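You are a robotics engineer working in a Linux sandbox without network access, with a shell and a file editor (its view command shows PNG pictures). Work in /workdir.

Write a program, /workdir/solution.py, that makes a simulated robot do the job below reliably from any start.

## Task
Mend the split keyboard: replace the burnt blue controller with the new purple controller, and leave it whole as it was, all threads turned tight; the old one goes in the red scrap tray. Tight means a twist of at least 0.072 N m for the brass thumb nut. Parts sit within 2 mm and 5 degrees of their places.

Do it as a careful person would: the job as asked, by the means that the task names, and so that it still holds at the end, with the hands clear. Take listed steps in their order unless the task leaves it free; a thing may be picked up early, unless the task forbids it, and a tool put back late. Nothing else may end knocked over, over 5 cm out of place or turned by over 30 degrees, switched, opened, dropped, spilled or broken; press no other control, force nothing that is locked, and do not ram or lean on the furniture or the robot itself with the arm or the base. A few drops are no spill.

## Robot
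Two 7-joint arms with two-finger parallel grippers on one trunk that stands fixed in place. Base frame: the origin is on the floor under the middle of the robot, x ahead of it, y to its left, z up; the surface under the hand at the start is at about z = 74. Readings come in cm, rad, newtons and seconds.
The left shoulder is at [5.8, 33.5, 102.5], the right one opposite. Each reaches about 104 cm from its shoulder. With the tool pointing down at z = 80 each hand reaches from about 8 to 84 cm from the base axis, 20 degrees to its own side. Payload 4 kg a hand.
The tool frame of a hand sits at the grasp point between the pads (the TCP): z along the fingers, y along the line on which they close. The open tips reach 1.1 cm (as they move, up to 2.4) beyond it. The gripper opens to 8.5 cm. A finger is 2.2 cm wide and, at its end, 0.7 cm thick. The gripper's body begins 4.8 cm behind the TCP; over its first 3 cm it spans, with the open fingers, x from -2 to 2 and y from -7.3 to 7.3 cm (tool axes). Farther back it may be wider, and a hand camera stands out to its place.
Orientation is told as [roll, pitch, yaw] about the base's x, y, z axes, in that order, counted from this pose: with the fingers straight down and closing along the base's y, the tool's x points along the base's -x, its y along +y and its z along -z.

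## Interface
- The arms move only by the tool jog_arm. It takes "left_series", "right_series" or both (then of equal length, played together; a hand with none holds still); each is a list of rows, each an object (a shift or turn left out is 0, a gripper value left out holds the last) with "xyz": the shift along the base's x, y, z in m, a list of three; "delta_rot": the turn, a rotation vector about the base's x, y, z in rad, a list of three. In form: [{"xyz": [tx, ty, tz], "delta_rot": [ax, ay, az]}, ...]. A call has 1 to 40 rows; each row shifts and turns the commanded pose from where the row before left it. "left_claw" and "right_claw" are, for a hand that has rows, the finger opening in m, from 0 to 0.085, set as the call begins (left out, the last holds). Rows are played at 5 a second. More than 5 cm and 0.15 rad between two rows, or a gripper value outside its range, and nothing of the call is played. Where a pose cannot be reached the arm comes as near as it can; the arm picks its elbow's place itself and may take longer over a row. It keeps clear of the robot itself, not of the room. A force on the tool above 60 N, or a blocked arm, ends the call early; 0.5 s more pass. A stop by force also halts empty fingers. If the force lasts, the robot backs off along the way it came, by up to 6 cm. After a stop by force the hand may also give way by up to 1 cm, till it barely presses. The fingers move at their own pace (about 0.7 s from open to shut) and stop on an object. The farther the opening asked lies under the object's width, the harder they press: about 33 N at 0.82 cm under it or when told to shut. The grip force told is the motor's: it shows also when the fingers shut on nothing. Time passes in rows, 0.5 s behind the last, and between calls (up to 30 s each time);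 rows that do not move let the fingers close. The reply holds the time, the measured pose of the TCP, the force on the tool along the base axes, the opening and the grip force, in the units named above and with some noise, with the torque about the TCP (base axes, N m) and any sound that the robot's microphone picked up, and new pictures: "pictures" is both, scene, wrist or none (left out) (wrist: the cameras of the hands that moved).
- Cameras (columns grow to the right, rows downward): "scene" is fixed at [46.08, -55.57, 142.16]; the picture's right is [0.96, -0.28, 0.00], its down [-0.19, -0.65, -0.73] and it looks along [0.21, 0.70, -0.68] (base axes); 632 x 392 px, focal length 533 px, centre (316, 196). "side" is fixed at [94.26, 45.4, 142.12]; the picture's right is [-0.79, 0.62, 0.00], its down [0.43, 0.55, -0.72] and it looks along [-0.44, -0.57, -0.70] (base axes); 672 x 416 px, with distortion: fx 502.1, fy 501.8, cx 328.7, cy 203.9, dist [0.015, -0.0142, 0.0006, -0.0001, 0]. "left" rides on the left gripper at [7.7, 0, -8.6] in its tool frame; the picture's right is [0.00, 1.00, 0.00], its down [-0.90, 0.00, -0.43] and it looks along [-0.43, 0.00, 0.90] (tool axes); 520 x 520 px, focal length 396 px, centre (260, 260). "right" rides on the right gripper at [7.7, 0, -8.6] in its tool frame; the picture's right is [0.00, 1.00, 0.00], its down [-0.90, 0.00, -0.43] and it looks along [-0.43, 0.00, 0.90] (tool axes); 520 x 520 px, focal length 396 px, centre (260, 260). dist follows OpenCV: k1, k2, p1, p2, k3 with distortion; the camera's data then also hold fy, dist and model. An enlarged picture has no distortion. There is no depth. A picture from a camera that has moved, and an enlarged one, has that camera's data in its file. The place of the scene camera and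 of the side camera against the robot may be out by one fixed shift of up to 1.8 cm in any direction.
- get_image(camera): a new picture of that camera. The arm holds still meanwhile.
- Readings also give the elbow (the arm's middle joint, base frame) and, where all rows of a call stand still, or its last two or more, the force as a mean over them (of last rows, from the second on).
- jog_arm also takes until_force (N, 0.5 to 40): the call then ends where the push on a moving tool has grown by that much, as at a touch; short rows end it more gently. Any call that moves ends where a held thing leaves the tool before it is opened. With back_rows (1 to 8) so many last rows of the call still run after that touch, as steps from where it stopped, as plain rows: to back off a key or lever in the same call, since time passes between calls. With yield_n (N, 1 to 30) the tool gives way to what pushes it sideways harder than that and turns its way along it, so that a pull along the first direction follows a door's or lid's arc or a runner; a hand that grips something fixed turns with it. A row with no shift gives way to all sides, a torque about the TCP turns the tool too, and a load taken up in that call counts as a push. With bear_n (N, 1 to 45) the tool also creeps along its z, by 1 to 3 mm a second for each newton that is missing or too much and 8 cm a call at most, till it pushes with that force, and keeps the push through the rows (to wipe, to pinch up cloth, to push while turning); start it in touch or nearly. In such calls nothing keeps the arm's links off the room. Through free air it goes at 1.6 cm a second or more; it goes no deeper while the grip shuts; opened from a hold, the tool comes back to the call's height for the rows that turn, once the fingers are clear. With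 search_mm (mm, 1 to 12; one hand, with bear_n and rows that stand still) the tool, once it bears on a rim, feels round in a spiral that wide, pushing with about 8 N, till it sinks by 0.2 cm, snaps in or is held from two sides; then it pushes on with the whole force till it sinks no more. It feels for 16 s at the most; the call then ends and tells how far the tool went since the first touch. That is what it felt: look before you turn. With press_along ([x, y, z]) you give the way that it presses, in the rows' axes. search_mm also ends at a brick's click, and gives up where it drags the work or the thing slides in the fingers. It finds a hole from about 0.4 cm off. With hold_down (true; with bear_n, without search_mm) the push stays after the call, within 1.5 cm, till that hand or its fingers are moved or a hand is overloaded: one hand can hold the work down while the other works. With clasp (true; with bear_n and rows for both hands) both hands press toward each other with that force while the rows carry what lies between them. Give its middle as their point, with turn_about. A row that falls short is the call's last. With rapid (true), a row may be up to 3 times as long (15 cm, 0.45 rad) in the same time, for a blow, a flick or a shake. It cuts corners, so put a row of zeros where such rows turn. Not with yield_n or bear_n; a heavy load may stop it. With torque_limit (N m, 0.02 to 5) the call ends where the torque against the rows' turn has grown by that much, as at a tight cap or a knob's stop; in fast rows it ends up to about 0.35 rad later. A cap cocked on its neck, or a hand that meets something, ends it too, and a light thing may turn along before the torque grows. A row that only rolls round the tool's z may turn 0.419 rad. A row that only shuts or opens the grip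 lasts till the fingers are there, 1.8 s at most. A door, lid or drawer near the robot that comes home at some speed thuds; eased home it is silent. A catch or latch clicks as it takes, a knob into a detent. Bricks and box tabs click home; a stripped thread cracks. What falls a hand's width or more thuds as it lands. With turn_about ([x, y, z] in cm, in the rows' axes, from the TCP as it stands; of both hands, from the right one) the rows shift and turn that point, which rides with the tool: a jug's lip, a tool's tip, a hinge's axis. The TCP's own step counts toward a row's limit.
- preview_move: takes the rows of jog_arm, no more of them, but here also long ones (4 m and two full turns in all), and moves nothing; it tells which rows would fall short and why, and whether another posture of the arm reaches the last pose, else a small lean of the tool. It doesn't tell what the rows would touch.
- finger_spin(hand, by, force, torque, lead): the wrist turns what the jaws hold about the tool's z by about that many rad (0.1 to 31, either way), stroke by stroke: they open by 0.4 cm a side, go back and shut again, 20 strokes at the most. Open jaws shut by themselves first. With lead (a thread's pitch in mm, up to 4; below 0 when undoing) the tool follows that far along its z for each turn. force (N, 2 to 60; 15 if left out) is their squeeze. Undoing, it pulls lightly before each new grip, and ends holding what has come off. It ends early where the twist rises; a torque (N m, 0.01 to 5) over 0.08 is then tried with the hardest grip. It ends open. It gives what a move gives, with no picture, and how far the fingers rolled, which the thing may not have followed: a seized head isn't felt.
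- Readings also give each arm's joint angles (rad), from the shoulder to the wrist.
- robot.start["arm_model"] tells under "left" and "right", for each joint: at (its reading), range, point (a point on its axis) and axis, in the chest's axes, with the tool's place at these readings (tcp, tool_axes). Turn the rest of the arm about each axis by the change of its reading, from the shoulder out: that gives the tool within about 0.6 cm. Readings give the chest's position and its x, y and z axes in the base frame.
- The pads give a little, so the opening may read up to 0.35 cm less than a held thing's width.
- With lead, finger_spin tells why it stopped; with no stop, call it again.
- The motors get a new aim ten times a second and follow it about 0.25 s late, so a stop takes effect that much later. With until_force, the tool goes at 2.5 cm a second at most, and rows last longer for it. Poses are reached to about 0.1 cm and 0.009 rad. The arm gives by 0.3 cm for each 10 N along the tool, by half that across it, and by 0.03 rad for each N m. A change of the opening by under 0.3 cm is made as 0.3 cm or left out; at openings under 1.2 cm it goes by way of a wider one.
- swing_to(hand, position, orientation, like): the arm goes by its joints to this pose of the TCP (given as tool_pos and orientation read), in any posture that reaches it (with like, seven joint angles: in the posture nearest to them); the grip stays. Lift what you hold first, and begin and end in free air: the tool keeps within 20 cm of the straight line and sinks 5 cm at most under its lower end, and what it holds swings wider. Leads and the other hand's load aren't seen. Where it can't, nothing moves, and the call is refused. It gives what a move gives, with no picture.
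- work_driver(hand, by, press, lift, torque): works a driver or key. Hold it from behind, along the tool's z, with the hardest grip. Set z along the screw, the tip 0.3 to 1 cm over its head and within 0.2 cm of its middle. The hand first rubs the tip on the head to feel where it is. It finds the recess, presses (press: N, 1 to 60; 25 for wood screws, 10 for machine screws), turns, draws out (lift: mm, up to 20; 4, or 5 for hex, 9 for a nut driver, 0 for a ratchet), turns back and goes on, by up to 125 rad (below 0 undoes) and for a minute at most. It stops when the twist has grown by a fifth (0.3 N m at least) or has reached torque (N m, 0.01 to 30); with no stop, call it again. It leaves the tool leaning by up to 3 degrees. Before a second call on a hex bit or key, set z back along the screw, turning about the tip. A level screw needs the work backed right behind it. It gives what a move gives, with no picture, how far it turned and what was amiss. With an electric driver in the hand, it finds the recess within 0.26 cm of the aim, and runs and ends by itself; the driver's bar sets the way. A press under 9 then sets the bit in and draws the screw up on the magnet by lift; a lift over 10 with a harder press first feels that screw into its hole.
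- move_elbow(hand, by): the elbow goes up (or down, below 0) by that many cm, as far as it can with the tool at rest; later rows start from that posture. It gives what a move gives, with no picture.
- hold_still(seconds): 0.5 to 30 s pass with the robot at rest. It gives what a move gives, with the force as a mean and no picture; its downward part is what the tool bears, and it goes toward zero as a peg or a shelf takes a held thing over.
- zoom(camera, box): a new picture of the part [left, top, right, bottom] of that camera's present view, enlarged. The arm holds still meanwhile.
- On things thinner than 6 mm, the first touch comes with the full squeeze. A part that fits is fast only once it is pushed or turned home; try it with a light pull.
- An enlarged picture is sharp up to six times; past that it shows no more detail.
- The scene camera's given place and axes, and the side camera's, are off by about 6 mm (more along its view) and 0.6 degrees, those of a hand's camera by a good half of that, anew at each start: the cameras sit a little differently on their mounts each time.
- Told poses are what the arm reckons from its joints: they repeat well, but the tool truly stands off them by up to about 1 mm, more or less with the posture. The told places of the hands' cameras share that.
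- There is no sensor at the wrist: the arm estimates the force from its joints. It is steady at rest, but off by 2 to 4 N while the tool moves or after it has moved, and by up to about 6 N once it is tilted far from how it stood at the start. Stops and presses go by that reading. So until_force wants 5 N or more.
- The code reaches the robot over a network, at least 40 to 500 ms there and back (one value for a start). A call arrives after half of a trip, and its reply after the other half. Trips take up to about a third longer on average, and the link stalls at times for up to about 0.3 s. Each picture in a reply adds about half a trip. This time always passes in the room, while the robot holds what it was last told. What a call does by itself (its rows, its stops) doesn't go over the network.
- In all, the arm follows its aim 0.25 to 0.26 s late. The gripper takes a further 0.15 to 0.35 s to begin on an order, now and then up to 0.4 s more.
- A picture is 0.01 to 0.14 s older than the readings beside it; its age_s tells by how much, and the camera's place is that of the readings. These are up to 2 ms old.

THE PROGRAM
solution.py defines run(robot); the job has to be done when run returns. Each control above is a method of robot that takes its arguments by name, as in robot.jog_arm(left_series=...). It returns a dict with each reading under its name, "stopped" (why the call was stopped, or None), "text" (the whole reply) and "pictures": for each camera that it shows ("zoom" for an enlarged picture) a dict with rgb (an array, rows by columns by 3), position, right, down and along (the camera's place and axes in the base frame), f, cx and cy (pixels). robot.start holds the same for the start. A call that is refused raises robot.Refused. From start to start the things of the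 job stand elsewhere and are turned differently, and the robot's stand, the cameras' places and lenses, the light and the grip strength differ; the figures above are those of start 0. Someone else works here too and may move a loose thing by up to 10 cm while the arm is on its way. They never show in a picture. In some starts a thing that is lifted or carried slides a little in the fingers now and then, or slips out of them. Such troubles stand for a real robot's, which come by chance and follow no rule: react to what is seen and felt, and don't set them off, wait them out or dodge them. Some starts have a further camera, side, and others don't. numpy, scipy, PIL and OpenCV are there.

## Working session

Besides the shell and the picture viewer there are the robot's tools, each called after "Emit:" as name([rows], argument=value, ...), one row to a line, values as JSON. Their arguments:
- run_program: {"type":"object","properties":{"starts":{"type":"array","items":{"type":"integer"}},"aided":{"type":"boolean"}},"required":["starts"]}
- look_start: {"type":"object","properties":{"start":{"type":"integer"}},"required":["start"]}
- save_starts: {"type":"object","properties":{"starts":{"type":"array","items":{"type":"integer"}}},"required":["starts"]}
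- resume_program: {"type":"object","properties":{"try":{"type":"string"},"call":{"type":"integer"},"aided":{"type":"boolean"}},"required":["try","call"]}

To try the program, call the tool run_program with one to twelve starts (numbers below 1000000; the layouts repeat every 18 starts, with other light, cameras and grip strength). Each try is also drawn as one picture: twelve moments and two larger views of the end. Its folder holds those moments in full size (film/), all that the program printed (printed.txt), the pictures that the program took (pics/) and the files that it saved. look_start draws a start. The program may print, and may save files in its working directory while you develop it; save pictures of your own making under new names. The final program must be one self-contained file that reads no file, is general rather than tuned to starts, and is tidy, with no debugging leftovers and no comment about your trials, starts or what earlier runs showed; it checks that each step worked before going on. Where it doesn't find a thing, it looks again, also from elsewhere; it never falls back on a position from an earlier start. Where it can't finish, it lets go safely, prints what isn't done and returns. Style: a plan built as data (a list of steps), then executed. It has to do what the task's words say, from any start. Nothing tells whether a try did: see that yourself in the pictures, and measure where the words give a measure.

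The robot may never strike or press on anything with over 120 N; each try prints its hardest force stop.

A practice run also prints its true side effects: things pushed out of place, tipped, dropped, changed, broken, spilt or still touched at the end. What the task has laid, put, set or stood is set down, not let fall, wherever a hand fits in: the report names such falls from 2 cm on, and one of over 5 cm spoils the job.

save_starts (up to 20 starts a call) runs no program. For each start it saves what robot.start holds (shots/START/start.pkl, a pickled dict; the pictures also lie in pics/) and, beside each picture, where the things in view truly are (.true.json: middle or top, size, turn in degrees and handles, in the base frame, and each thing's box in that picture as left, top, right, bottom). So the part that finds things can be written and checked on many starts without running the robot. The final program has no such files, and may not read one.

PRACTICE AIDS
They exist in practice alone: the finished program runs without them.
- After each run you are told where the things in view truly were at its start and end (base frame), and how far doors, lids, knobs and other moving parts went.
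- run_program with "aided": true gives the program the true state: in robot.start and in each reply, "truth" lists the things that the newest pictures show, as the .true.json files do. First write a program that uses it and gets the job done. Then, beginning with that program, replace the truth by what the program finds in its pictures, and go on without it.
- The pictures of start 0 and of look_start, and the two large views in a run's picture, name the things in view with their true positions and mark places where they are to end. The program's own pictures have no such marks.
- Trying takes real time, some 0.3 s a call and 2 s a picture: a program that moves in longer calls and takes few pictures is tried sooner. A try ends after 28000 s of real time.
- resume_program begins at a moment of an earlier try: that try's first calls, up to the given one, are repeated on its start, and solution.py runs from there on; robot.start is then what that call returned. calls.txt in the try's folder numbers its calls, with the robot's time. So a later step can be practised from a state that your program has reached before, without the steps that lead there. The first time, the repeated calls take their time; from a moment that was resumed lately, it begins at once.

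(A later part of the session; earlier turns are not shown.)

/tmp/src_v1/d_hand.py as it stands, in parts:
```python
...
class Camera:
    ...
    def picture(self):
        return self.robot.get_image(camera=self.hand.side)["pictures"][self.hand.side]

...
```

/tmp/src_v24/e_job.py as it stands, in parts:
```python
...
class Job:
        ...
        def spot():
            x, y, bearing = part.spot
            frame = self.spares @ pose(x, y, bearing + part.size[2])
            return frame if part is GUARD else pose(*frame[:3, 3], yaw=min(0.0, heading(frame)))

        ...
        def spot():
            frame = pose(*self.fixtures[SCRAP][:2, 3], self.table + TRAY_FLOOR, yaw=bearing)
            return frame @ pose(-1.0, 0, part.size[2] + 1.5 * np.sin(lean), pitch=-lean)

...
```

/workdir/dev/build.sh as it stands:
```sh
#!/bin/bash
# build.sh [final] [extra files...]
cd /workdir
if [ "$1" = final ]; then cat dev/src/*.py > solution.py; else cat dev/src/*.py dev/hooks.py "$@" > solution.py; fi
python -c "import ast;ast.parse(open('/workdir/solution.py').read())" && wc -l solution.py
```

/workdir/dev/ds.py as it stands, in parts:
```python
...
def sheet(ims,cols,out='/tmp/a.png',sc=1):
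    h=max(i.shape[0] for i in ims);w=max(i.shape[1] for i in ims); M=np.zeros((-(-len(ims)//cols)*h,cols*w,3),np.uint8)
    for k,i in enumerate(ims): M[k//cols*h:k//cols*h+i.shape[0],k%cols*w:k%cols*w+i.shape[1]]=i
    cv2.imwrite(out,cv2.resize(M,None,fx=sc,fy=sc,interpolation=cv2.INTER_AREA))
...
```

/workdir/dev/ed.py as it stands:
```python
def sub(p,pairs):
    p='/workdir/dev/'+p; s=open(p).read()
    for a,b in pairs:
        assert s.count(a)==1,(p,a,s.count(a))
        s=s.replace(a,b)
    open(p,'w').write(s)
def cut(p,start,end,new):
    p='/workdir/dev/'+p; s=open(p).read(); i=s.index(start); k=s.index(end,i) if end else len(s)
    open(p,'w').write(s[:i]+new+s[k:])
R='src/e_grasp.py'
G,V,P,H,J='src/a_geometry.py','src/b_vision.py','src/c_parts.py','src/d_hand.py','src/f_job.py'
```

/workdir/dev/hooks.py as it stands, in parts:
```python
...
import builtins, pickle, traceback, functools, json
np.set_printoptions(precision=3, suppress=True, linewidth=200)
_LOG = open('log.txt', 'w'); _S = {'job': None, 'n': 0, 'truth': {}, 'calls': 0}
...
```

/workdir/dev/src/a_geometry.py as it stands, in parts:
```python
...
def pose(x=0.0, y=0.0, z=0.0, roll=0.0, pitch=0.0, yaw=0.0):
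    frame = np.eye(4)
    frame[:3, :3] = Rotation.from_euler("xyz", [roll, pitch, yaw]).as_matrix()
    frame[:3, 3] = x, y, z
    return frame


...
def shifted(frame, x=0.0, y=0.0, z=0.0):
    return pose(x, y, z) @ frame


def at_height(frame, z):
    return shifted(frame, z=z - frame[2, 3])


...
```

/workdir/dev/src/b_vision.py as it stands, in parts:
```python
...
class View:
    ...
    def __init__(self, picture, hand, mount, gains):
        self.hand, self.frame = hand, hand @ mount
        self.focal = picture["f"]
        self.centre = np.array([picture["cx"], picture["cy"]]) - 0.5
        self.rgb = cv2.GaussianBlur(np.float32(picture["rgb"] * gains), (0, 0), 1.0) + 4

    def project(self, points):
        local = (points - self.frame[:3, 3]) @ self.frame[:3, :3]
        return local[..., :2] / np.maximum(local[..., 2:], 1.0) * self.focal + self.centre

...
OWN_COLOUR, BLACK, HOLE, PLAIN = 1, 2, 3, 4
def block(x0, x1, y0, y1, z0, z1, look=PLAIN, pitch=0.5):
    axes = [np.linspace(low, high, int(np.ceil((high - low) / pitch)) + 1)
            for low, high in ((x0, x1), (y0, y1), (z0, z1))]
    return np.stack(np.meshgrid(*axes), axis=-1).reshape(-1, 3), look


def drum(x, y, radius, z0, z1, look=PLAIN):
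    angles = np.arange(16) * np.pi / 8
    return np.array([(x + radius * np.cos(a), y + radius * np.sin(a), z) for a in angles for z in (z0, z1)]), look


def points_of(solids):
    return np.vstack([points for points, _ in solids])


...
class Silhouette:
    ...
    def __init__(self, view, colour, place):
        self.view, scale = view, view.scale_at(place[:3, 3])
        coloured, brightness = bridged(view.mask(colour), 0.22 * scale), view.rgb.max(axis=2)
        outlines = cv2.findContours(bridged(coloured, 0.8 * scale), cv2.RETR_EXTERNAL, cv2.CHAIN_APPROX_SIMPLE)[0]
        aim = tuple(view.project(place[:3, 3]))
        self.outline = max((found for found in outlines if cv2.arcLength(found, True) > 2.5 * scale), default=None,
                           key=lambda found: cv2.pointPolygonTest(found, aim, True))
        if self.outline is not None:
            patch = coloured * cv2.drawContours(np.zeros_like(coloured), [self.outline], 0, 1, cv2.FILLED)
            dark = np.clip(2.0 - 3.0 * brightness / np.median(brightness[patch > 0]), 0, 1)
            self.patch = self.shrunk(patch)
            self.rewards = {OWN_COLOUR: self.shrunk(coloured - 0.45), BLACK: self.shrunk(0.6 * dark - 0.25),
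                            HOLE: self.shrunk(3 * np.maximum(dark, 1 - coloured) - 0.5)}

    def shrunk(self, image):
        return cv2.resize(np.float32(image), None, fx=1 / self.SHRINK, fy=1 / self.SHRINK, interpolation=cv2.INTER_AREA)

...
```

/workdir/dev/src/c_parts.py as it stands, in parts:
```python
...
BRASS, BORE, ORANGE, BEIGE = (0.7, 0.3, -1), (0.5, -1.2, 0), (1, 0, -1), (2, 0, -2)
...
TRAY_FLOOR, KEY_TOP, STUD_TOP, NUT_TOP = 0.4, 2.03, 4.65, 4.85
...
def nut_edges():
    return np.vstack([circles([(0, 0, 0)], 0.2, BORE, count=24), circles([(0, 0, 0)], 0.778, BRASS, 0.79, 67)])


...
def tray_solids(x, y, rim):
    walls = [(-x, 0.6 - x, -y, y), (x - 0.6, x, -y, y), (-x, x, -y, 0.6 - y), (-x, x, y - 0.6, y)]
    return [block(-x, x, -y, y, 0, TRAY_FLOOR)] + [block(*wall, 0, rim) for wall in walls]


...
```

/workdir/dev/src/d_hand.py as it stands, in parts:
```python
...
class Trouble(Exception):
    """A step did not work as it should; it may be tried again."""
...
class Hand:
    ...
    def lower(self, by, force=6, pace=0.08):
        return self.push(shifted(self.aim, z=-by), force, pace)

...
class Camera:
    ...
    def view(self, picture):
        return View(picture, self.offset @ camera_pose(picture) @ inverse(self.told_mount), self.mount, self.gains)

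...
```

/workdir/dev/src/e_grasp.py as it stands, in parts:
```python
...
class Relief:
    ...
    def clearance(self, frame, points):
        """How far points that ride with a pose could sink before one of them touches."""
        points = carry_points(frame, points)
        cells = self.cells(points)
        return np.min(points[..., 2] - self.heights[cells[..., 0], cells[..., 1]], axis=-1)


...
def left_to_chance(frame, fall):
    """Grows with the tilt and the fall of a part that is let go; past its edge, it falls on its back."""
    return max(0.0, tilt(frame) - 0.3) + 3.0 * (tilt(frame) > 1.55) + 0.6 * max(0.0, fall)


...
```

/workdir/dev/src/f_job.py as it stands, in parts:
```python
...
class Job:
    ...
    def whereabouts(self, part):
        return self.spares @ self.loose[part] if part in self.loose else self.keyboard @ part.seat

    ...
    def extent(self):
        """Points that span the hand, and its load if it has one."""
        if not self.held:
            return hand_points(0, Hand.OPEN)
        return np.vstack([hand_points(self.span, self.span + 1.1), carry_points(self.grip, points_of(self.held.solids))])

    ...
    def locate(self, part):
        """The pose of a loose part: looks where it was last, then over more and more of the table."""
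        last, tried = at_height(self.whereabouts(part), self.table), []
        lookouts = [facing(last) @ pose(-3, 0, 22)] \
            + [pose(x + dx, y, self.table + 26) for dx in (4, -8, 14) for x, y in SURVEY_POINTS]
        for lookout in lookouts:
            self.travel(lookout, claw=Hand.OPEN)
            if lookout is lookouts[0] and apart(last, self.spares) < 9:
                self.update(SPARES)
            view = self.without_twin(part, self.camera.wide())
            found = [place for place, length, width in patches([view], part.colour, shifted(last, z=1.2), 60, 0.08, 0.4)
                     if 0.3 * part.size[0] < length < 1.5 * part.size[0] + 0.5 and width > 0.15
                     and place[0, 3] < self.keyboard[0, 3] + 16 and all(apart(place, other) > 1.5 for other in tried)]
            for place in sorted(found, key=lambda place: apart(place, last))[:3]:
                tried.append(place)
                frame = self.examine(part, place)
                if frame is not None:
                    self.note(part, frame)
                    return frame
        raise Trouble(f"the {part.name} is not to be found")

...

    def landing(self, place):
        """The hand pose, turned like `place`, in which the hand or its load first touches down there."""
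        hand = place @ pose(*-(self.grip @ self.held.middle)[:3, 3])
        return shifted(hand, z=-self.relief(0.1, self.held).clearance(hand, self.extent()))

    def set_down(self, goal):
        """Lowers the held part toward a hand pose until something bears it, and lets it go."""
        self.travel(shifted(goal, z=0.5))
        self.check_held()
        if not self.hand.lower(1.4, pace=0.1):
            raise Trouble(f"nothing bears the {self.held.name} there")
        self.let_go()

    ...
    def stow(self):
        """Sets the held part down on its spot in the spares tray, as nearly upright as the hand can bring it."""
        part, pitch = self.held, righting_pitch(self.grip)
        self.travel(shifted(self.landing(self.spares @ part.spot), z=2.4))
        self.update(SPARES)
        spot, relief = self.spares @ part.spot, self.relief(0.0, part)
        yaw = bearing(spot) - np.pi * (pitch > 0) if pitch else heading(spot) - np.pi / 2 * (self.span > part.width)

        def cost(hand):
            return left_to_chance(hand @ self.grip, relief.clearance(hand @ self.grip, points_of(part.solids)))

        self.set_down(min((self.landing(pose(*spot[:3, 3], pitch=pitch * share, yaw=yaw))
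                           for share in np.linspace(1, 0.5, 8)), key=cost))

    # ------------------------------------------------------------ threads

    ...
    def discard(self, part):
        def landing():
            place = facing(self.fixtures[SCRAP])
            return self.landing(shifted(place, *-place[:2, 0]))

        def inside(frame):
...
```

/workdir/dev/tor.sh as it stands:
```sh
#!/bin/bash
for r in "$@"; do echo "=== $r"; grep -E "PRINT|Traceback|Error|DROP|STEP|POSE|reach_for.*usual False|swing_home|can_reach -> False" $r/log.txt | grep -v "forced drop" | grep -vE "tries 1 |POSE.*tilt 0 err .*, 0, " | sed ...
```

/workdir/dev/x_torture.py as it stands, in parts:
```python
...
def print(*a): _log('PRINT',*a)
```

View /tmp/a.png

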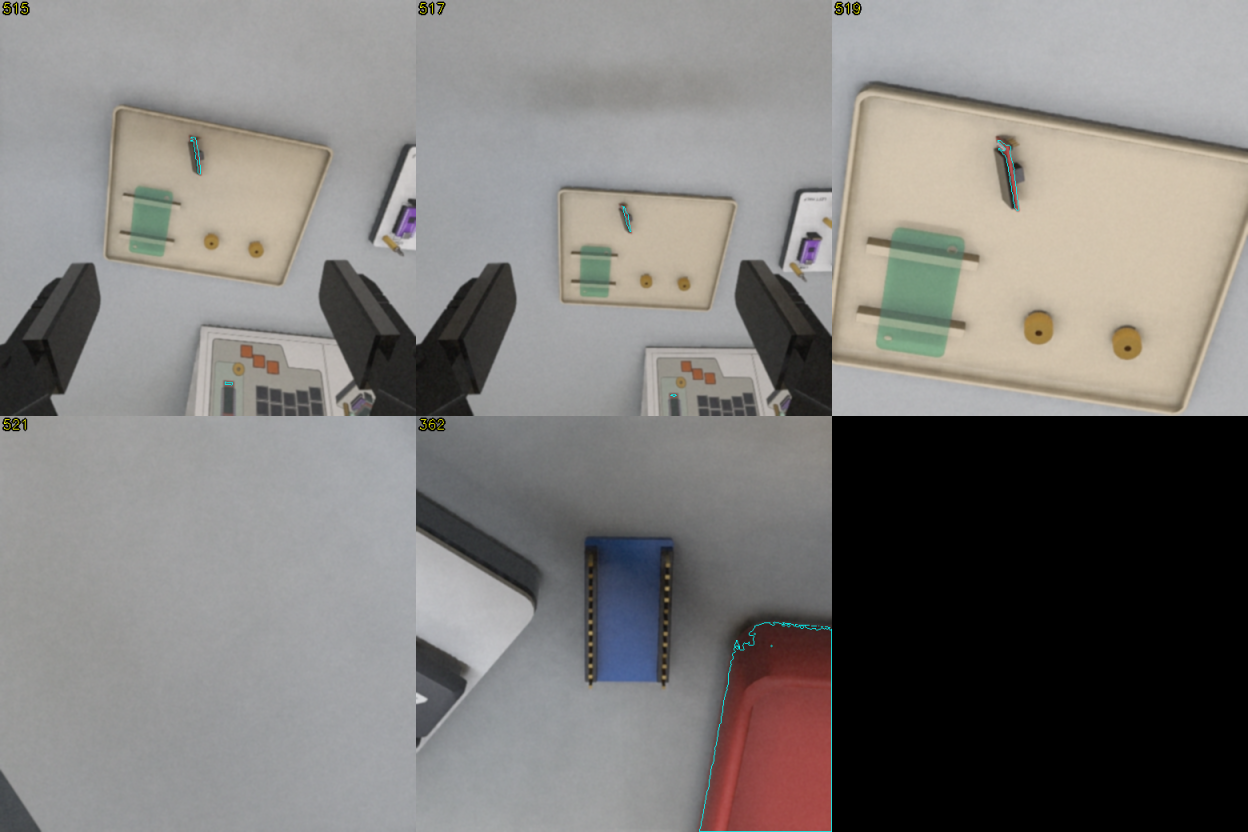

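```bash
cd /workdir && cat > /tmp/e5.py <<'EOF'
exec(open('/workdir/dev/ed.py').read())
sub(P,[('0.778, BRASS','0.785, BRASS'),
('''    walls = [(-x, 0.6 - x, -y, y), (x - 0.6, x, -y, y), (-x, x, -y, 0.6 - y), (-x, x, y - 0.6, y)]
    return [block(-x, x, -y, y, 0, TRAY_FLOOR)] + [block(*wall, 0, rim) for wall in walls]
''','''    """The floor, and walls from post to post round the corners."""
    turns = np.radians([quarter + step for quarter in (0, 90, 180, 270) for step in (1, 45, 89)])
    spokes = np.c_[np.cos(turns), np.sin(turns)]
    posts = [drum(*place, 0.3, 0, rim) for place in np.sign(spokes) * (x - 1.2, y - 1.2) + 0.9 * spokes]
    walls = [(points_of(pair), PLAIN) for pair in zip(posts, posts[1:] + posts[:1])]
    return [(points_of(posts) * (1, 1, TRAY_FLOOR / rim), PLAIN)] + walls
''')])
sub(J,[
('last, tried = at_height(self.whereabouts(part), self.table), []','last, tried = pose(*self.whereabouts(part)[:2, 3], self.table), []'),
('self.hand.lower(1.4, pace=0.1):\n            raise Trouble(f"nothing','self.hand.lower(3.0, pace=0.1):\n            raise Trouble(f"nothing'),
('''    def landing(self, place):
        """The hand pose, turned like `place`, in which the hand or its load first touches down there."""
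        hand = place @ pose(*-(self.grip @ self.held.middle)[:3, 3])
        return shifted(hand, z=-self.relief(0.1, self.held).clearance(hand, self.extent()))
''','''    def landing(self, *places):
        """The hand's pose on touching down with its load at one of these places, turned like it: the safest."""
        relief, load = self.relief(0.1, self.held), points_of(self.held.solids)
        hands = [place @ pose(*-(self.grip @ self.held.middle)[:3, 3]) for place in places]
        return min((shifted(hand, z=-relief.clearance(hand, self.extent())) for hand in hands),
                   key=lambda hand: left_to_chance(hand @ self.grip, relief.clearance(hand @ self.grip, load)))
'''),
('spot, relief = self.spares @ part.spot, self.relief(0.0, part)','spot = self.spares @ part.spot'),
('''
        def cost(hand):
            return left_to_chance(hand @ self.grip, relief.clearance(hand @ self.grip, points_of(part.solids)))

        self.set_down(min((self.landing(pose(*spot[:3, 3], pitch=pitch * share, yaw=yaw))
                           for share in np.linspace(1, 0.5, 8)), key=cost))
''','''        self.set_down(self.landing(*(pose(*spot[:3, 3], pitch=lean, yaw=yaw) for lean in np.linspace(pitch, 0, 15))))
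'''),
('''            return self.landing(shifted(place, *-place[:2, 0]))
''','''            return self.landing(*(shifted(place, *ahead * place[:2, 0]) for ahead in (-1, 0, 1)))
'''),
])
EOF
python /tmp/e5.py; OMP_NUM_THREADS=1 ALL=1 python dev/t1.py '*nut*' 028
```

```text
0 far_thu035 d [-0.   -0.02 -0.09] tilt 92/90 dyaw 0 agree [0.96 0.97 0.95] edge 0.00 1.0s 
1 far_thu124 d [-0.03 -0.12  0.3 ] tilt 171/0 dyaw 0 agree [0.95 0.29 0.91] edge 0.00 1.1s BAD
1 far_thu127 d [-0.03 -0.01 -0.04] tilt 90/90 dyaw 0 agree [0.98 0.97 0.92] edge 0.00 1.0s 
1 near_th039 d [-0.04 -0.1   0.27] tilt 170/0 dyaw 0 agree [0.97 0.28 0.94] edge 0.00 1.0s BAD
1 near_th042 d [ 0.03 -0.02 -0.09] tilt 93/90 dyaw 0 agree [0.97 0.94 0.93] edge 0.00 0.9s 
5 cases 2 bad
```

View /tmp/a.png

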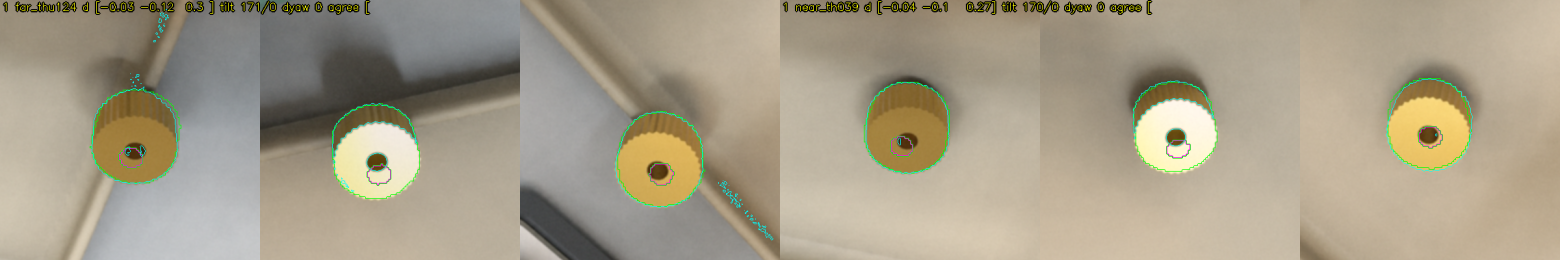

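```bash
cd /workdir && cat > /tmp/e6.py <<'EOF'
exec(open('/workdir/dev/ed.py').read())
sub(V,[('''(0, 0), 1.0) + 4
''','''(0, 0), 1.0) + 4
        self.glare = picture["rgb"].max(axis=2) > 240
'''),
('''            self.rewards = {OWN_COLOUR: self.shrunk(coloured - 0.45), BLACK: self.shrunk(0.6 * dark - 0.25),
                            HOLE: self.shrunk(3 * np.maximum(dark, 1 - coloured) - 0.5)}
''','''            rewards = {OWN_COLOUR: coloured - 0.45, BLACK: 0.6 * dark - 0.25,
                       HOLE: 3 * np.maximum(dark, 1 - coloured) - 0.5}
            self.rewards = {look: self.shrunk(reward * ~view.glare) for look, reward in rewards.items()}
''')])
EOF
python /tmp/e6.py; export OMP_NUM_THREADS=1; ALL=1 python dev/t1.py '*nut*' 028; python dev/t1.py; dev/build.sh dev/x_torture.py; sed -i 's/^np.set_printoptions(precision=3/import warnings; warnings.simplefilter("ignore"); np.set_printoptions(precision=3/' dev/hooks.py; dev/build.sh dev/x_torture.py
```

```text
0 far_thu035 d [-0.   -0.02 -0.09] tilt 92/90 dyaw 0 agree [0.96 0.97 0.95] edge 0.00 1.5s 
1 far_thu124 d [-0.03 -0.12  0.3 ] tilt 171/0 dyaw 0 agree [0.95 0.29 0.91] edge 0.00 1.4s BAD
1 far_thu127 d [-0.03 -0.01 -0.04] tilt 90/90 dyaw 0 agree [0.98 0.97 0.92] edge 0.00 1.4s 
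1 near_th039 d [-0.06 -0.08  0.03] tilt 0/0 dyaw 0 agree [0.99 0.22 0.98] edge 0.84 2.0s 
1 near_th042 d [ 0.03 -0.02 -0.09] tilt 93/90 dyaw 0 agree [0.97 0.94 0.93] edge 0.00 1.5s 
5 cases 1 bad
26 displalay d [ 0.08 -0.19 -0.27] tilt 98/108 dyaw 39 agree [0.75 0.58 0.79] edge 0.00 1.4s BAD
19 near_tnut d [-0.1  -0.35  0.37] tilt 102/0 dyaw 0 agree [0.85 0.34 0.69] edge 0.00 1.3s BAD
65 cases 2 bad
1604 solution.py
1604 solution.py
```

```bash
cd /workdir && cat > /tmp/dbg.py <<'EOF'
exec(open('/workdir/dev/ds.py').read())
ims=[]
for f,k in (('028_start1/drop_far_thumb_nut_124',1),('028_start1/drop_near_thumb_nut_039',1),('023_start19/drop_near_thumb_nut',-2)):
    d=load('/workdir/runs/'+f+'.pkl'); v=d['V'][k]; raw=d['views'][k][0]['rgb']; c=v.project(np.array(d['truth']['centre'])+[0,0,.55]).astype(int)
    print(f,d['views'][k][3],[raw[c[1]+15,c[0]+dx].tolist() for dx in (-100,-55,-40,-25,25,40,55)])
    im=np.ascontiguousarray(raw[:,:,::-1]).copy(); im[v.glare]=(255,0,255); ims.append(im[110:410,110:410])
sheet(ims,3)
EOF
python /tmp/dbg.py
```

```text
028_start1/drop_far_thumb_nut_124 [1.04 0.97 0.99] [[123, 118, 95], [224, 223, 142], [226, 229, 150], [223, 229, 161], [226, 232, 194], [222, 227, 193], [224, 228, 194]]
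028_start1/drop_near_thumb_nut_039 [1.04 0.97 0.99] [[132, 126, 101], [244, 245, 164], [244, 248, 179], [242, 248, 190], [244, 247, 205], [245, 248, 209], [244, 247, 208]]
023_start19/drop_near_thumb_nut [0.99 0.98 1.03] [[107, 111, 109], [145, 111, 43], [142, 107, 40], [139, 105, 39], [84, 110, 67], [82, 108, 67], [83, 108, 69]]
```

```bash
cd /workdir && cat > /tmp/e7.py <<'EOF'
exec(open('/workdir/dev/ed.py').read())
sub(V,[('''        self.glare = picture["rgb"].max(axis=2) > 240
''',''),
('''            self.rewards = {look: self.shrunk(reward * ~view.glare) for look, reward in rewards.items()}
''','''            glare = brightness > max(190, 1.3 * np.median(brightness), 0.9 * brightness.max())
            self.rewards = {look: self.shrunk(reward * (coloured | ~glare)) for look, reward in rewards.items()}
''')])
EOF
python /tmp/e7.py; export OMP_NUM_THREADS=1; ALL=1 python dev/t1.py '*nut*' 028; python dev/t1.py; dev/build.sh dev/x_torture.py
```

```text
0 far_thu035 d [-0.   -0.02 -0.09] tilt 92/90 dyaw 0 agree [0.96 0.97 0.95] edge 0.00 1.0s 
1 far_thu124 d [-0.02 -0.09  0.04] tilt 0/0 dyaw 0 agree [0.95 0.24 0.93] edge 0.79 1.6s 
1 far_thu127 d [-0.04 -0.01 -0.05] tilt 90/90 dyaw 0 agree [0.98 0.97 0.91] edge 0.00 1.0s 
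1 near_th039 d [-0.06 -0.08  0.03] tilt 0/0 dyaw 0 agree [0.98 0.22 0.98] edge 0.84 1.4s 
1 near_th042 d [ 0.03 -0.02 -0.09] tilt 93/90 dyaw 0 agree [0.97 0.94 0.93] edge 0.00 1.0s 
5 cases 0 bad
26 displalay d [ 0.08 -0.19 -0.27] tilt 98/108 dyaw 39 agree [0.75 0.58 0.79] edge 0.00 1.6s BAD
19 near_tnut d [-0.09 -0.32  0.34] tilt 95/0 dyaw 0 agree [0.89 0.32 0.74] edge 0.00 1.0s BAD
65 cases 2 bad
1604 solution.py
```

Emit:
run_program(starts=[2,3,4,5,6,7], aided=true)

```text
start 2: the program ran to its end; ended at 1771 s after 727 calls; force stops 0; side effects: none; picture: runs/029_start2/film.png
truly, at the start (base frame, cm): green acrylic guard middle [55.2, -0.2, 77.6], turned -90.0 degrees; new purple controller middle [55.8, -10.7, 75.0], turned -106.0 degrees; red display module middle [55.4, -0.2, 76.8], turned -90.0 degrees; brass thumb nut middle [58.4, -1.5, 78.3], turned -90.0 degrees; brass thumb nut middle [52.0, 1.1, 78.3], turned -90.0 degrees; burnt blue controller middle [56.0, -0.2, 75.9], turned -90.0 degrees; scrap top [54.9, 28.0, 74.4], turned -80.0 degrees; beige spares tray middle [57.4, -17.4, 74.6], turned -106.0 degrees; split keyboard half middle [54.0, 5.0, 76.3], turned -90.0 degrees; red scrap tray middle [54.9, 28.0, 75.1], turned -80.0 degrees; split keyboard leaflet middle [83.6, 4.8, 87.3], turned -92.0 degrees; yellow duster middle [54.3, 55.6, 76.7], its own corners [[56.1, 51.4, 74.5], [65.8, 55.3, 74.5], [58.3, 49.2, 74.5], [43.0, 56.2, 74.1]], 25% lying open
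truly, at the end (base frame, cm): green acrylic guard middle [55.2, -0.2, 77.6], turned -90.0 degrees; new purple controller middle [56.0, -0.2, 75.9], turned -90.0 degrees; red display module middle [55.4, -0.2, 76.8], turned -90.0 degrees; brass thumb nut middle [61.5, -17.7, 74.9], turned -91.0 degrees; brass thumb nut middle [25.5, 38.5, 74.8], turned -63.0 degrees; burnt blue controller middle [54.5, 27.6, 75.0], turned -39.0 degrees; scrap top [54.9, 28.1, 74.4], turned -80.0 degrees; beige spares tray middle [57.5, -17.4, 74.6], turned -106.0 degrees; split keyboard half middle [54.0, 5.0, 76.3], turned -90.0 degrees; yellow duster middle [54.3, 55.6, 76.7], its own corners [[56.1, 51.4, 74.5], [65.8, 55.3, 74.5], [58.3, 49.2, 74.5], [43.0, 56.2, 74.1]], 25% lying open
FAILED screw the near thumb nut tight

start 3: the program ran to its end; ended at 2002 s after 738 calls; force stops 0; side effects: none; picture: runs/029_start3/film.png
truly, at the start (base frame, cm): green acrylic guard middle [60.2, -5.2, 77.6], turned -90.0 degrees; new purple controller middle [58.8, -18.7, 75.0], turned -96.0 degrees; red display module middle [60.4, -5.2, 76.8], turned -90.0 degrees; brass thumb nut middle [63.4, -6.5, 78.3], turned -90.0 degrees; brass thumb nut middle [57.0, -3.9, 78.3], turned -90.0 degrees; burnt blue controller middle [61.0, -5.2, 75.9], turned -90.0 degrees; scrap top [62.0, 19.3, 74.4], turned -69.0 degrees; red scrap tray middle [62.0, 19.3, 75.1], turned -69.0 degrees; split keyboard half middle [59.0, 0.0, 76.3], turned -90.0 degrees; beige spares tray middle [61.5, -25.0, 74.6], turned -96.0 degrees; yellow duster middle [59.3, 50.7, 76.7], its own corners [[61.0, 46.5, 74.5], [70.8, 50.3, 74.5], [63.3, 44.2, 74.5], [48.0, 51.3, 74.1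]], 25% lying open; blue cloth basket middle [63.0, 51.0, 75.7], turned -90.0 degrees; split keyboard leaflet middle [90.1, 0.2, 87.3], turned -87.0 degrees
truly, at the end (base frame, cm): green acrylic guard middle [60.3, -5.2, 77.6], turned -90.0 degrees; new purple controller middle [61.1, -5.2, 75.9], turned -90.0 degrees; red display module middle [60.4, -5.2, 76.8], turned -90.0 degrees; brass thumb nut middle [63.4, -6.5, 78.3], turned 78.0 degrees; brass thumb nut middle [57.0, -3.9, 78.3], turned -27.0 degrees; burnt blue controller middle [61.4, 18.7, 75.0], turned -47.0 degrees; scrap top [62.0, 19.3, 74.4], turned -69.0 degrees; beige spares tray middle [61.5, -24.8, 74.6], turned -96.0 degrees; split keyboard half middle [59.0, 0.0, 76.3], turned -90.0 degrees; yellow duster middle [59.3, 50.7, 76.7], its own corners [[61.0, 46.5, 74.5], [70.8, 50.3, 74.5], [63.3, 44.2, 74.5], [48.0, 51.3, 74.1]], 25% lying open

start 4: the program ran to its end; ended at 1593 s after 648 calls; force stops 0; side effects: none; picture: runs/029_start4/film.png
truly, at the start (base frame, cm): green acrylic guard middle [60.2, -5.2, 77.6], turned -90.0 degrees; new purple controller middle [57.6, -22.9, 75.0], turned -85.0 degrees; red display module middle [60.4, -5.2, 76.8], turned -90.0 degrees; brass thumb nut middle [63.4, -6.5, 78.3], turned -90.0 degrees; brass thumb nut middle [57.0, -3.9, 78.3], turned -90.0 degrees; burnt blue controller middle [61.0, -5.2, 75.9], turned -90.0 degrees; scrap top [61.2, 22.8, 74.4], turned -102.0 degrees; red scrap tray middle [61.2, 22.8, 75.1], turned -102.0 degrees; beige spares tray middle [61.6, -28.5, 74.6], turned -85.0 degrees; split keyboard half middle [59.0, 0.0, 76.3], turned -90.0 degrees; yellow duster middle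 [59.3, 50.7, 76.7], its own corners [[61.0, 46.5, 74.5], [70.8, 50.3, 74.5], [63.3, 44.2, 74.5], [48.0, 51.3, 74.1]], 25% lying open; blue cloth basket middle [63.0, 51.0, 75.7], turned -90.0 degrees
truly, at the end (base frame, cm): green acrylic guard middle [60.2, -5.2, 77.6], turned -90.0 degrees; new purple controller middle [61.0, -5.3, 75.8], turned -90.0 degrees; red display module middle [60.4, -5.3, 76.8], turned -89.0 degrees; brass thumb nut middle [63.4, -6.6, 78.3], turned -50.0 degrees; brass thumb nut middle [57.0, -4.0, 78.3], turned -109.0 degrees; burnt blue controller middle [61.8, 24.0, 74.8], turned 22.0 degrees; scrap top [61.2, 22.8, 74.4], turned -102.0 degrees; beige spares tray middle [61.7, -28.5, 74.6], turned -85.0 degrees; split keyboard half middle [59.0, -0.1, 76.3], turned -90.0 degrees; yellow duster middle [59.3, 50.7, 76.7], its own corners [[61.0, 46.5, 74.5], [70.8, 50.3, 74.5], [63.3, 44.2, 74.5], [48.0, 51.3, 74.1]], 25% lying open

start 5: the program ran to its end; ended at 1436 s after 547 calls; force stops 0; side effects: none; picture: runs/029_start5/film.png
truly, at the start (base frame, cm): green acrylic guard middle [65.2, -5.2, 77.6], turned -90.0 degrees; new purple controller middle [63.1, -22.9, 75.0], turned -101.0 degrees; red display module middle [65.4, -5.2, 76.8], turned -90.0 degrees; brass thumb nut middle [68.4, -6.5, 78.3], turned -90.0 degrees; brass thumb nut middle [62.0, -3.9, 78.3], turned -90.0 degrees; burnt blue controller middle [66.0, -5.2, 75.9], turned -90.0 degrees; scrap top [58.8, 18.9, 74.4], turned -112.0 degrees; red scrap tray middle [58.8, 18.9, 75.1], turned -112.0 degrees; beige spares tray middle [65.4, -29.5, 74.6], turned -101.0 degrees; split keyboard half middle [64.0, 0.0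, 76.3], turned -90.0 degrees
truly, at the end (base frame, cm): green acrylic guard middle [66.7, -35.8, 75.0], turned -10.0 degrees; new purple controller middle [64.3, -8.7, 74.4], turned 91.0 degrees; red display module middle [61.9, -29.8, 74.9], turned -100.0 degrees; brass thumb nut middle [69.5, -29.3, 74.9], turned -21.0 degrees; brass thumb nut middle [70.4, -24.4, 74.9], turned -58.0 degrees; burnt blue controller middle [58.4, 18.4, 74.8], turned 134.0 degrees; scrap top [58.8, 18.9, 74.4], turned -112.0 degrees; beige spares tray middle [65.6, -29.5, 74.6], turned -101.0 degrees; split keyboard half middle [64.0, 0.0, 76.3], turned -90.0 degrees
FAILED take off the guard
FAILED plug in the new controller

start 6: the program ran to its end; ended at 1944 s after 750 calls; force stops 0; side effects: none; picture: runs/029_start6/film.png
truly, at the start (base frame, cm): green acrylic guard middle [60.2, -5.2, 77.6], turned -90.0 degrees; new purple controller middle [58.4, -19.1, 75.0], turned -89.0 degrees; red display module middle [60.4, -5.2, 76.8], turned -90.0 degrees; brass thumb nut middle [63.4, -6.5, 78.3], turned -90.0 degrees; brass thumb nut middle [57.0, -3.9, 78.3], turned -90.0 degrees; burnt blue controller middle [61.0, -5.2, 75.9], turned -90.0 degrees; scrap top [60.1, 18.1, 74.4], turned -119.0 degrees; red scrap tray middle [60.1, 18.1, 75.1], turned -119.0 degrees; split keyboard half middle [59.0, 0.0, 76.3], turned -90.0 degrees; beige spares tray middle [62.0, -25.1, 74.6], turned -89.0 degrees; yellow duster middle [59.3, 50.7, 76.7], its own corners [[61.0, 46.5, 74.5], [70.8, 50.3, 74.5], [63.3, 44.2, 74.5], [48.0, 51.3, 74.1]], 25% lying open; blue cloth basket middle [63.0, 51.0, 75.7], turned -90.0 degrees
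truly, at the end (base frame, cm): green acrylic guard middle [60.2, -5.2, 77.6], turned -90.0 degrees; new purple controller middle [61.0, -5.3, 75.9], turned -90.0 degrees; red display module middle [60.3, -5.3, 76.8], turned -90.0 degrees; brass thumb nut middle [63.3, -6.6, 78.3], turned -75.0 degrees; brass thumb nut middle [56.9, -4.0, 78.3], turned -2.0 degrees; burnt blue controller middle [59.7, 17.7, 75.0], turned -137.0 degrees; scrap top [60.2, 18.2, 74.4], turned -119.0 degrees; beige spares tray middle [62.1, -25.0, 74.6], turned -89.0 degrees; split keyboard half middle [59.0, -0.1, 76.3], turned -90.0 degrees; yellow duster middle [59.3, 50.7, 76.7], its own corners [[61.0, 46.5, 74.5], [70.8, 50.3, 74.5], [63.3, 44.2, 74.5], [48.0, 51.3, 74.1]], 25% lying open

start 7: the program ran to its end; ended at 1209 s after 471 calls; force stops 0; side effects: none; picture: runs/029_start7/film.png
truly, at the start (base frame, cm): green acrylic guard middle [65.2, 4.8, 77.6], turned -90.0 degrees; new purple controller middle [62.7, -10.4, 75.0], turned -117.0 degrees; red display module middle [65.4, 4.8, 76.8], turned -90.0 degrees; brass thumb nut middle [68.4, 3.5, 78.3], turned -90.0 degrees; brass thumb nut middle [62.0, 6.1, 78.3], turned -90.0 degrees; burnt blue controller middle [66.0, 4.8, 75.9], turned -90.0 degrees; scrap top [64.5, 32.7, 74.4], turned -99.0 degrees; beige spares tray middle [63.1, -17.4, 74.6], turned -117.0 degrees; red scrap tray middle [64.5, 32.7, 75.1], turned -99.0 degrees; split keyboard half middle [64.0, 10.0, 76.3], turned -90.0 degrees
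truly, at the end (base frame, cm): green acrylic guard middle [62.7, -24.0, 75.3], turned -117.0 degrees; new purple controller middle [64.2, 1.2, 74.4], turned 83.0 degrees; red display module middle [59.6, -16.6, 74.9], turned -117.0 degrees; brass thumb nut middle [66.9, -18.3, 74.9], turned -96.0 degrees; brass thumb nut middle [69.2, -13.8, 74.9], turned -101.0 degrees; burnt blue controller middle [64.6, 7.1, 75.7], turned 89.0 degrees; scrap top [64.5, 32.7, 74.4], turned -99.0 degrees; beige spares tray middle [63.1, -17.4, 74.6], turned -117.0 degrees
FAILED put the burnt controller in the scrap tray
FAILED plug in the new controller
```

```bash
cd /workdir && dev/tor.sh runs/029_start{2,5,7} | cut -c1-150 | awk '{k=$0; sub(/^ *[0-9]* *[0-9.]+ #[0-9]+ /,"",k); k=substr(k,1,48); c[k]++; if(c[k]<=2) print}'
```

```text
=== runs/029_start2
192.4 #57 DROP near nut from h 5.0
254.6 #87 STEP ok take off the near nut tries 2 time 196
690.0 #257 DROP display from h 6.1
726.3 #275 reach_for display hand [ 54.8 -4. 76.6 0. 0. -90.5] span 3.8 play 0.70 bite 0.52 risk 0.52 detour 1.00
742.4 #281 PRINT plug in the display: something is in the way beside the display
781.0 #299 reach_for display hand [54.8 -4. 76.6 0. 0. 89.5] span 3.8 play 0.70 bite 0.52 risk 0.61 detour 1.00
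803.1 #306 PRINT plug in the display: something is in the way beside the display
846.6 #325 reach_for display hand [ 54.8 -4.9 76.6 0. 45. -90.4] span 3.8 play 1.15 bite 0.45 risk 0.59 detour 1.00
901.8 #341 swing_home -> None pos [ 52.58 -13.8 98.39 0. -0.115 0.115] F [0.7, -0.9, -0.6] gap 4.89/0.0 []
931.5 #353 PRINT plug in the display: the display is no longer where it was
1004.3 #390 STEP ok plug in the display tries 5 time 373
1054.4 #413 DROP guard from h 4.4
1077.8 #425 reach_for guard hand [ 58. -11.3 76.7 0. 0. -8.7] span 3.8 play 1.15 bite 0.27 risk 0.90 detour 1.00
1179.1 #472 STEP ok put the guard back tries 2 time 174
1233.1 #495 DROP near nut from h 6.7
      6 1317.4 #530 PRINT screw the near nut tight: the near thumb nut is not to be found
1766.5 #726 STEP FAILED screw the near nut tight
=== runs/029_start5
191.6 #57 DROP near nut from h 6.0
252.5 #86 STEP ok take off the near nut tries 2 time 195
389.0 #117 DROP far nut from h 6.8
450.4 #146 STEP ok take off the far nut tries 2 time 197
475.4 #160 DROP guard from h 4.7
498.4 #172 POSE 48 guard true [66.2, -15.9, 74.1] tilt 180 err (([ 0.01, -0.01, -0.03]), 179, 180)
498.4 #172 PRINT take off the guard: the fingers can't get at the guard
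527.9 #183 POSE 49 guard true [66.2, -15.9, 74.1] tilt 180 err (([0. , 0.03, 0.02]), 178, -179)
527.9 #184 reach_for guard hand [ 66. -17.2 75.4 -0.8 0. 80.6] span 7.8 play 0.70 bite 0.24 risk 1.65 detour 5.68
581.4 #200 swing_home -> None pos [ 41.64 -19.42 107.18 0.115 -0.401 0. ] F [0.5, 0.5, -1.0] gap 8.51/0.0 []
599.3 #209 POSE 52 guard true [67.5, -35.6, 75.1] tilt 168 err (([-0.01, -0.01, -0.07]), 166, -179)
599.3 #210 reach_for guard hand [ 69.1 -35.6 76.6 1.5 -15. 178.8] span 7.8 play 0.70 bite 0.37 risk 1.29 detour 2.22
650.6 #226 swing_home -> None pos [ 41.71 -19.4 107.25 -0.115 -0.229 -0.115] F [-0.1, 0.2, 0.4] gap 8.51/0.1 []
668.5 #235 POSE 55 guard true [67.0, -35.9, 76.3] tilt 90 err (([-0.22, -0.08, -0.04]), 82, 174)
668.5 #236 reach_for guard hand [ 66.1 -36. 77. 1.3 0. -2.1] span 7.8 play 0.70 bite 0.55 risk 0.49 detour 1.02
718.5 #252 swing_home -> None pos [ 41.73 -19.35 107.24 0. -0.172 -0.286] F [0.9, -0.4, -0.1] gap 8.51/0.0 []
736.5 #261 POSE 58 guard true [66.6, -36.0, 75.0] tilt 168 err (([-0.01, 0.02, -0.03]), 166, 0)
736.5 #262 reach_for guard hand [ 64.7 -35.8 77. 1.5 -45. -6.4] span 7.8 play 0.70 bite 0.17 risk 2.20 detour 1.70
794.1 #279 swing_home -> None pos [ 41.68 -19.39 107.17 -0. -0.286 0.115] F [1.8, -0.7, 0.8] gap 8.51/0.1 []
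812.2 #288 POSE 63 guard true [66.3, -35.7, 75.1] tilt 14 err (([-0.03, 0.02, -0.16]), 9, 179)
812.2 #289 reach_for guard hand [ 66.9 -32.2 77.1 -8.9 0. -95.9] span 3.8 play 0.70 bite 0.27 risk 1.41 detour 1.00
831.4 #296 PRINT take off the guard: the fingers missed the guard
856.0 #308 POSE 67 guard true [66.7, -35.8, 75.0] tilt 14 err (([-0.08, 0.05, -0.16]), 9, 0)
856.0 #308 PRINT take off the guard: the fingers can't get at the guard
886.1 #320 POSE 71 guard true [66.7, -35.8, 75.0] tilt 14 err (([-0.07, 0.03, -0.13]), 9, 0)
916.8 #332 POSE 75 guard true [66.7, -35.8, 75.0] tilt 14 err (([-0.07, 0.05, -0.14]), 9, 0)
947.5 #344 POSE 79 guard true [66.7, -35.8, 75.0] tilt 14 err (([-0.07, 0.05, -0.16]), 9, -1)
955.2 #347 STEP FAILED take off the guard
988.1 #362 DROP display from h 6.3
1067.8 #398 STEP ok unplug the display tries 2 time 104
1092.8 #412 DROP burnt controller from h 6.4
1115.7 #423 POSE 90 burnt controller true [64.6, 0.1, 76.6] tilt 173 err (([ 0.01, -0.02, 0.06]), 175, 1)
1141.0 #431 POSE 91 burnt controller true [64.6, 0.1, 76.6] tilt 173 err (([ 0.03, -0.03, 0.02]), 172, 1)
1141.0 #432 reach_for burnt controller hand [65.1 0.5 78.6 0.9 0. 49.7] span 1.8 play 1.15 bite 0.46 risk 0.10 detour 5.84
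1196.8 #454 POSE 93 burnt controller true [58.4, 18.4, 74.8] tilt 173 err (([-0.02, -0.02, 0.06]), 175, -179)
1196.8 #454 STEP ok put the burnt controller in the scrap tray tries 2 time 129
1251.6 #477 DROP new controller from h 6.4
1274.2 #488 POSE 102 new controller true [64.3, -8.7, 74.4] tilt 173 err (([-0.03, 0.04, 0.12]), 172, -179)
1274.2 #488 PRINT plug in the new controller: the fingers can't get at the new controller
1303.9 #499 POSE 103 new controller true [64.3, -8.7, 74.4] tilt 173 err (([-0.06, 0.06, 0.05]), 172, -179)
1303.9 #499 PRINT plug in the new controller: the fingers can't get at the new controller
1333.1 #510 POSE 104 new controller true [64.3, -8.7, 74.4] tilt 173 err (([-0.06, 0.08, 0.06]), 174, -180)
1362.2 #521 POSE 105 new controller true [64.3, -8.7, 74.4] tilt 173 err (([-0.04, 0.06, 0.12]), 173, -179)
1391.5 #532 POSE 106 new controller true [64.3, -8.7, 74.4] tilt 173 err (([-0.06, 0.04, 0.12]), 172, -179)
1421.3 #543 POSE 107 new controller true [64.3, -8.7, 74.4] tilt 173 err (([-0.06, 0.04, 0.09]), 173, 0)
1428.3 #546 STEP FAILED plug in the new controller
=== runs/029_start7
185.8 #57 DROP near nut from h 6.2
240.9 #86 STEP ok take off the near nut tries 2 time 191
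449.2 #155 DROP display from h 4.6
470.7 #166 POSE 46 display true [63.3, -3.4, 74.5] tilt 180 err (([-0.01, -0.05, 0.01]), 176, 1)
470.7 #167 reach_for display hand [ 62.2 -1.7 76.6 -4.6 -44.9 -52.3] span 1.4 play 1.15 bite 0.18 risk 1.67 detour 1.90
520.2 #183 swing_home -> None pos [ 51.49 -17.5 101.92 0. -0.172 -0.115] F [2.3, 1.1, -0.3] gap 2.52/0.0 []
549.1 #199 reach_for display hand [ 57.1 -17.1 77.1 0. 0. 14.7] span 1.4 play 1.15 bite 0.52 risk 0.01 detour 1.00
636.0 #246 STEP ok unplug the display tries 2 time 210
659.0 #260 DROP burnt controller from h 6.4
680.7 #271 POSE 65 burnt controller true [64.6, 7.1, 75.7] tilt 173 err (([-0.12, 0.04, 0.05]), 171, 0)
705.7 #279 POSE 66 burnt controller true [64.6, 7.1, 75.7] tilt 173 err (([-0.08, 0.05, 0.01]), 169, -179)
705.7 #279 PRINT put the burnt controller in the scrap tray: the fingers can't get at the burnt controller
734.3 #290 POSE 67 burnt controller true [64.6, 7.1, 75.7] tilt 173 err (([-0.08, 0.06, 0.05]), 173, -180)
759.3 #298 POSE 68 burnt controller true [64.6, 7.1, 75.7] tilt 173 err (([-0.11, 0.02, -0.03]), 171, 180)
759.3 #298 PRINT put the burnt controller in the scrap tray: the fingers can't get at the burnt controller
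788.2 #309 POSE 69 burnt controller true [64.6, 7.1, 75.7] tilt 173 err (([-0.1 , 0.05, 0.03]), 171, 0)
813.5 #317 POSE 70 burnt controller true [64.6, 7.1, 75.7] tilt 173 err (([-0.08, 0.04, 0.05]), 172, 0)
841.8 #328 POSE 71 burnt controller true [64.6, 7.1, 75.7] tilt 173 err (([-0.08, 0.02, 0.01]), 173, 1)
866.4 #336 POSE 72 burnt controller true [64.6, 7.1, 75.7] tilt 173 err (([-0.1 , 0.03, 0.03]), 173, -180)
895.9 #347 POSE 73 burnt controller true [64.6, 7.1, 75.7] tilt 173 err (([-0.11, 0.03, -0.01]), 173, 1)
921.4 #355 POSE 74 burnt controller true [64.6, 7.1, 75.7] tilt 173 err (([-0.09, 0.04, 0.02]), 172, -179)
950.2 #366 POSE 75 burnt controller true [64.6, 7.1, 75.7] tilt 173 err (([-0.08, 0.05, 0.05]), 171, 1)
974.9 #374 POSE 76 burnt controller true [64.6, 7.1, 75.7] tilt 173 err (([-0.08, 0.05, 0.04]), 171, -180)
981.9 #377 STEP FAILED put the burnt controller in the scrap tray
1032.8 #401 DROP new controller from h 4.5
1053.9 #412 POSE 85 new controller true [64.2, 1.2, 74.4] tilt 173 err (([-0.02, -0. , 0.1 ]), 172, -179)
1082.2 #423 POSE 86 new controller true [64.2, 1.2, 74.4] tilt 173 err (([-0.02, -0. , 0.05]), 170, 180)
1110.0 #434 POSE 87 new controller true [64.2, 1.2, 74.4] tilt 173 err (([-0.03, 0.01, 0.1 ]), 171, 1)
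1137.9 #445 POSE 88 new controller true [64.2, 1.2, 74.4] tilt 173 err (([-0.03, -0. , 0.12]), 172, -1)
1166.9 #456 POSE 89 new controller true [64.2, 1.2, 74.4] tilt 173 err (([-0.03, 0.01, 0.09]), 170, 180)
1195.4 #467 POSE 90 new controller true [64.2, 1.2, 74.4] tilt 173 err (([-0.03, -0.01, 0.08]), 172, 0)
1202.2 #470 STEP FAILED plug in the new controller
```

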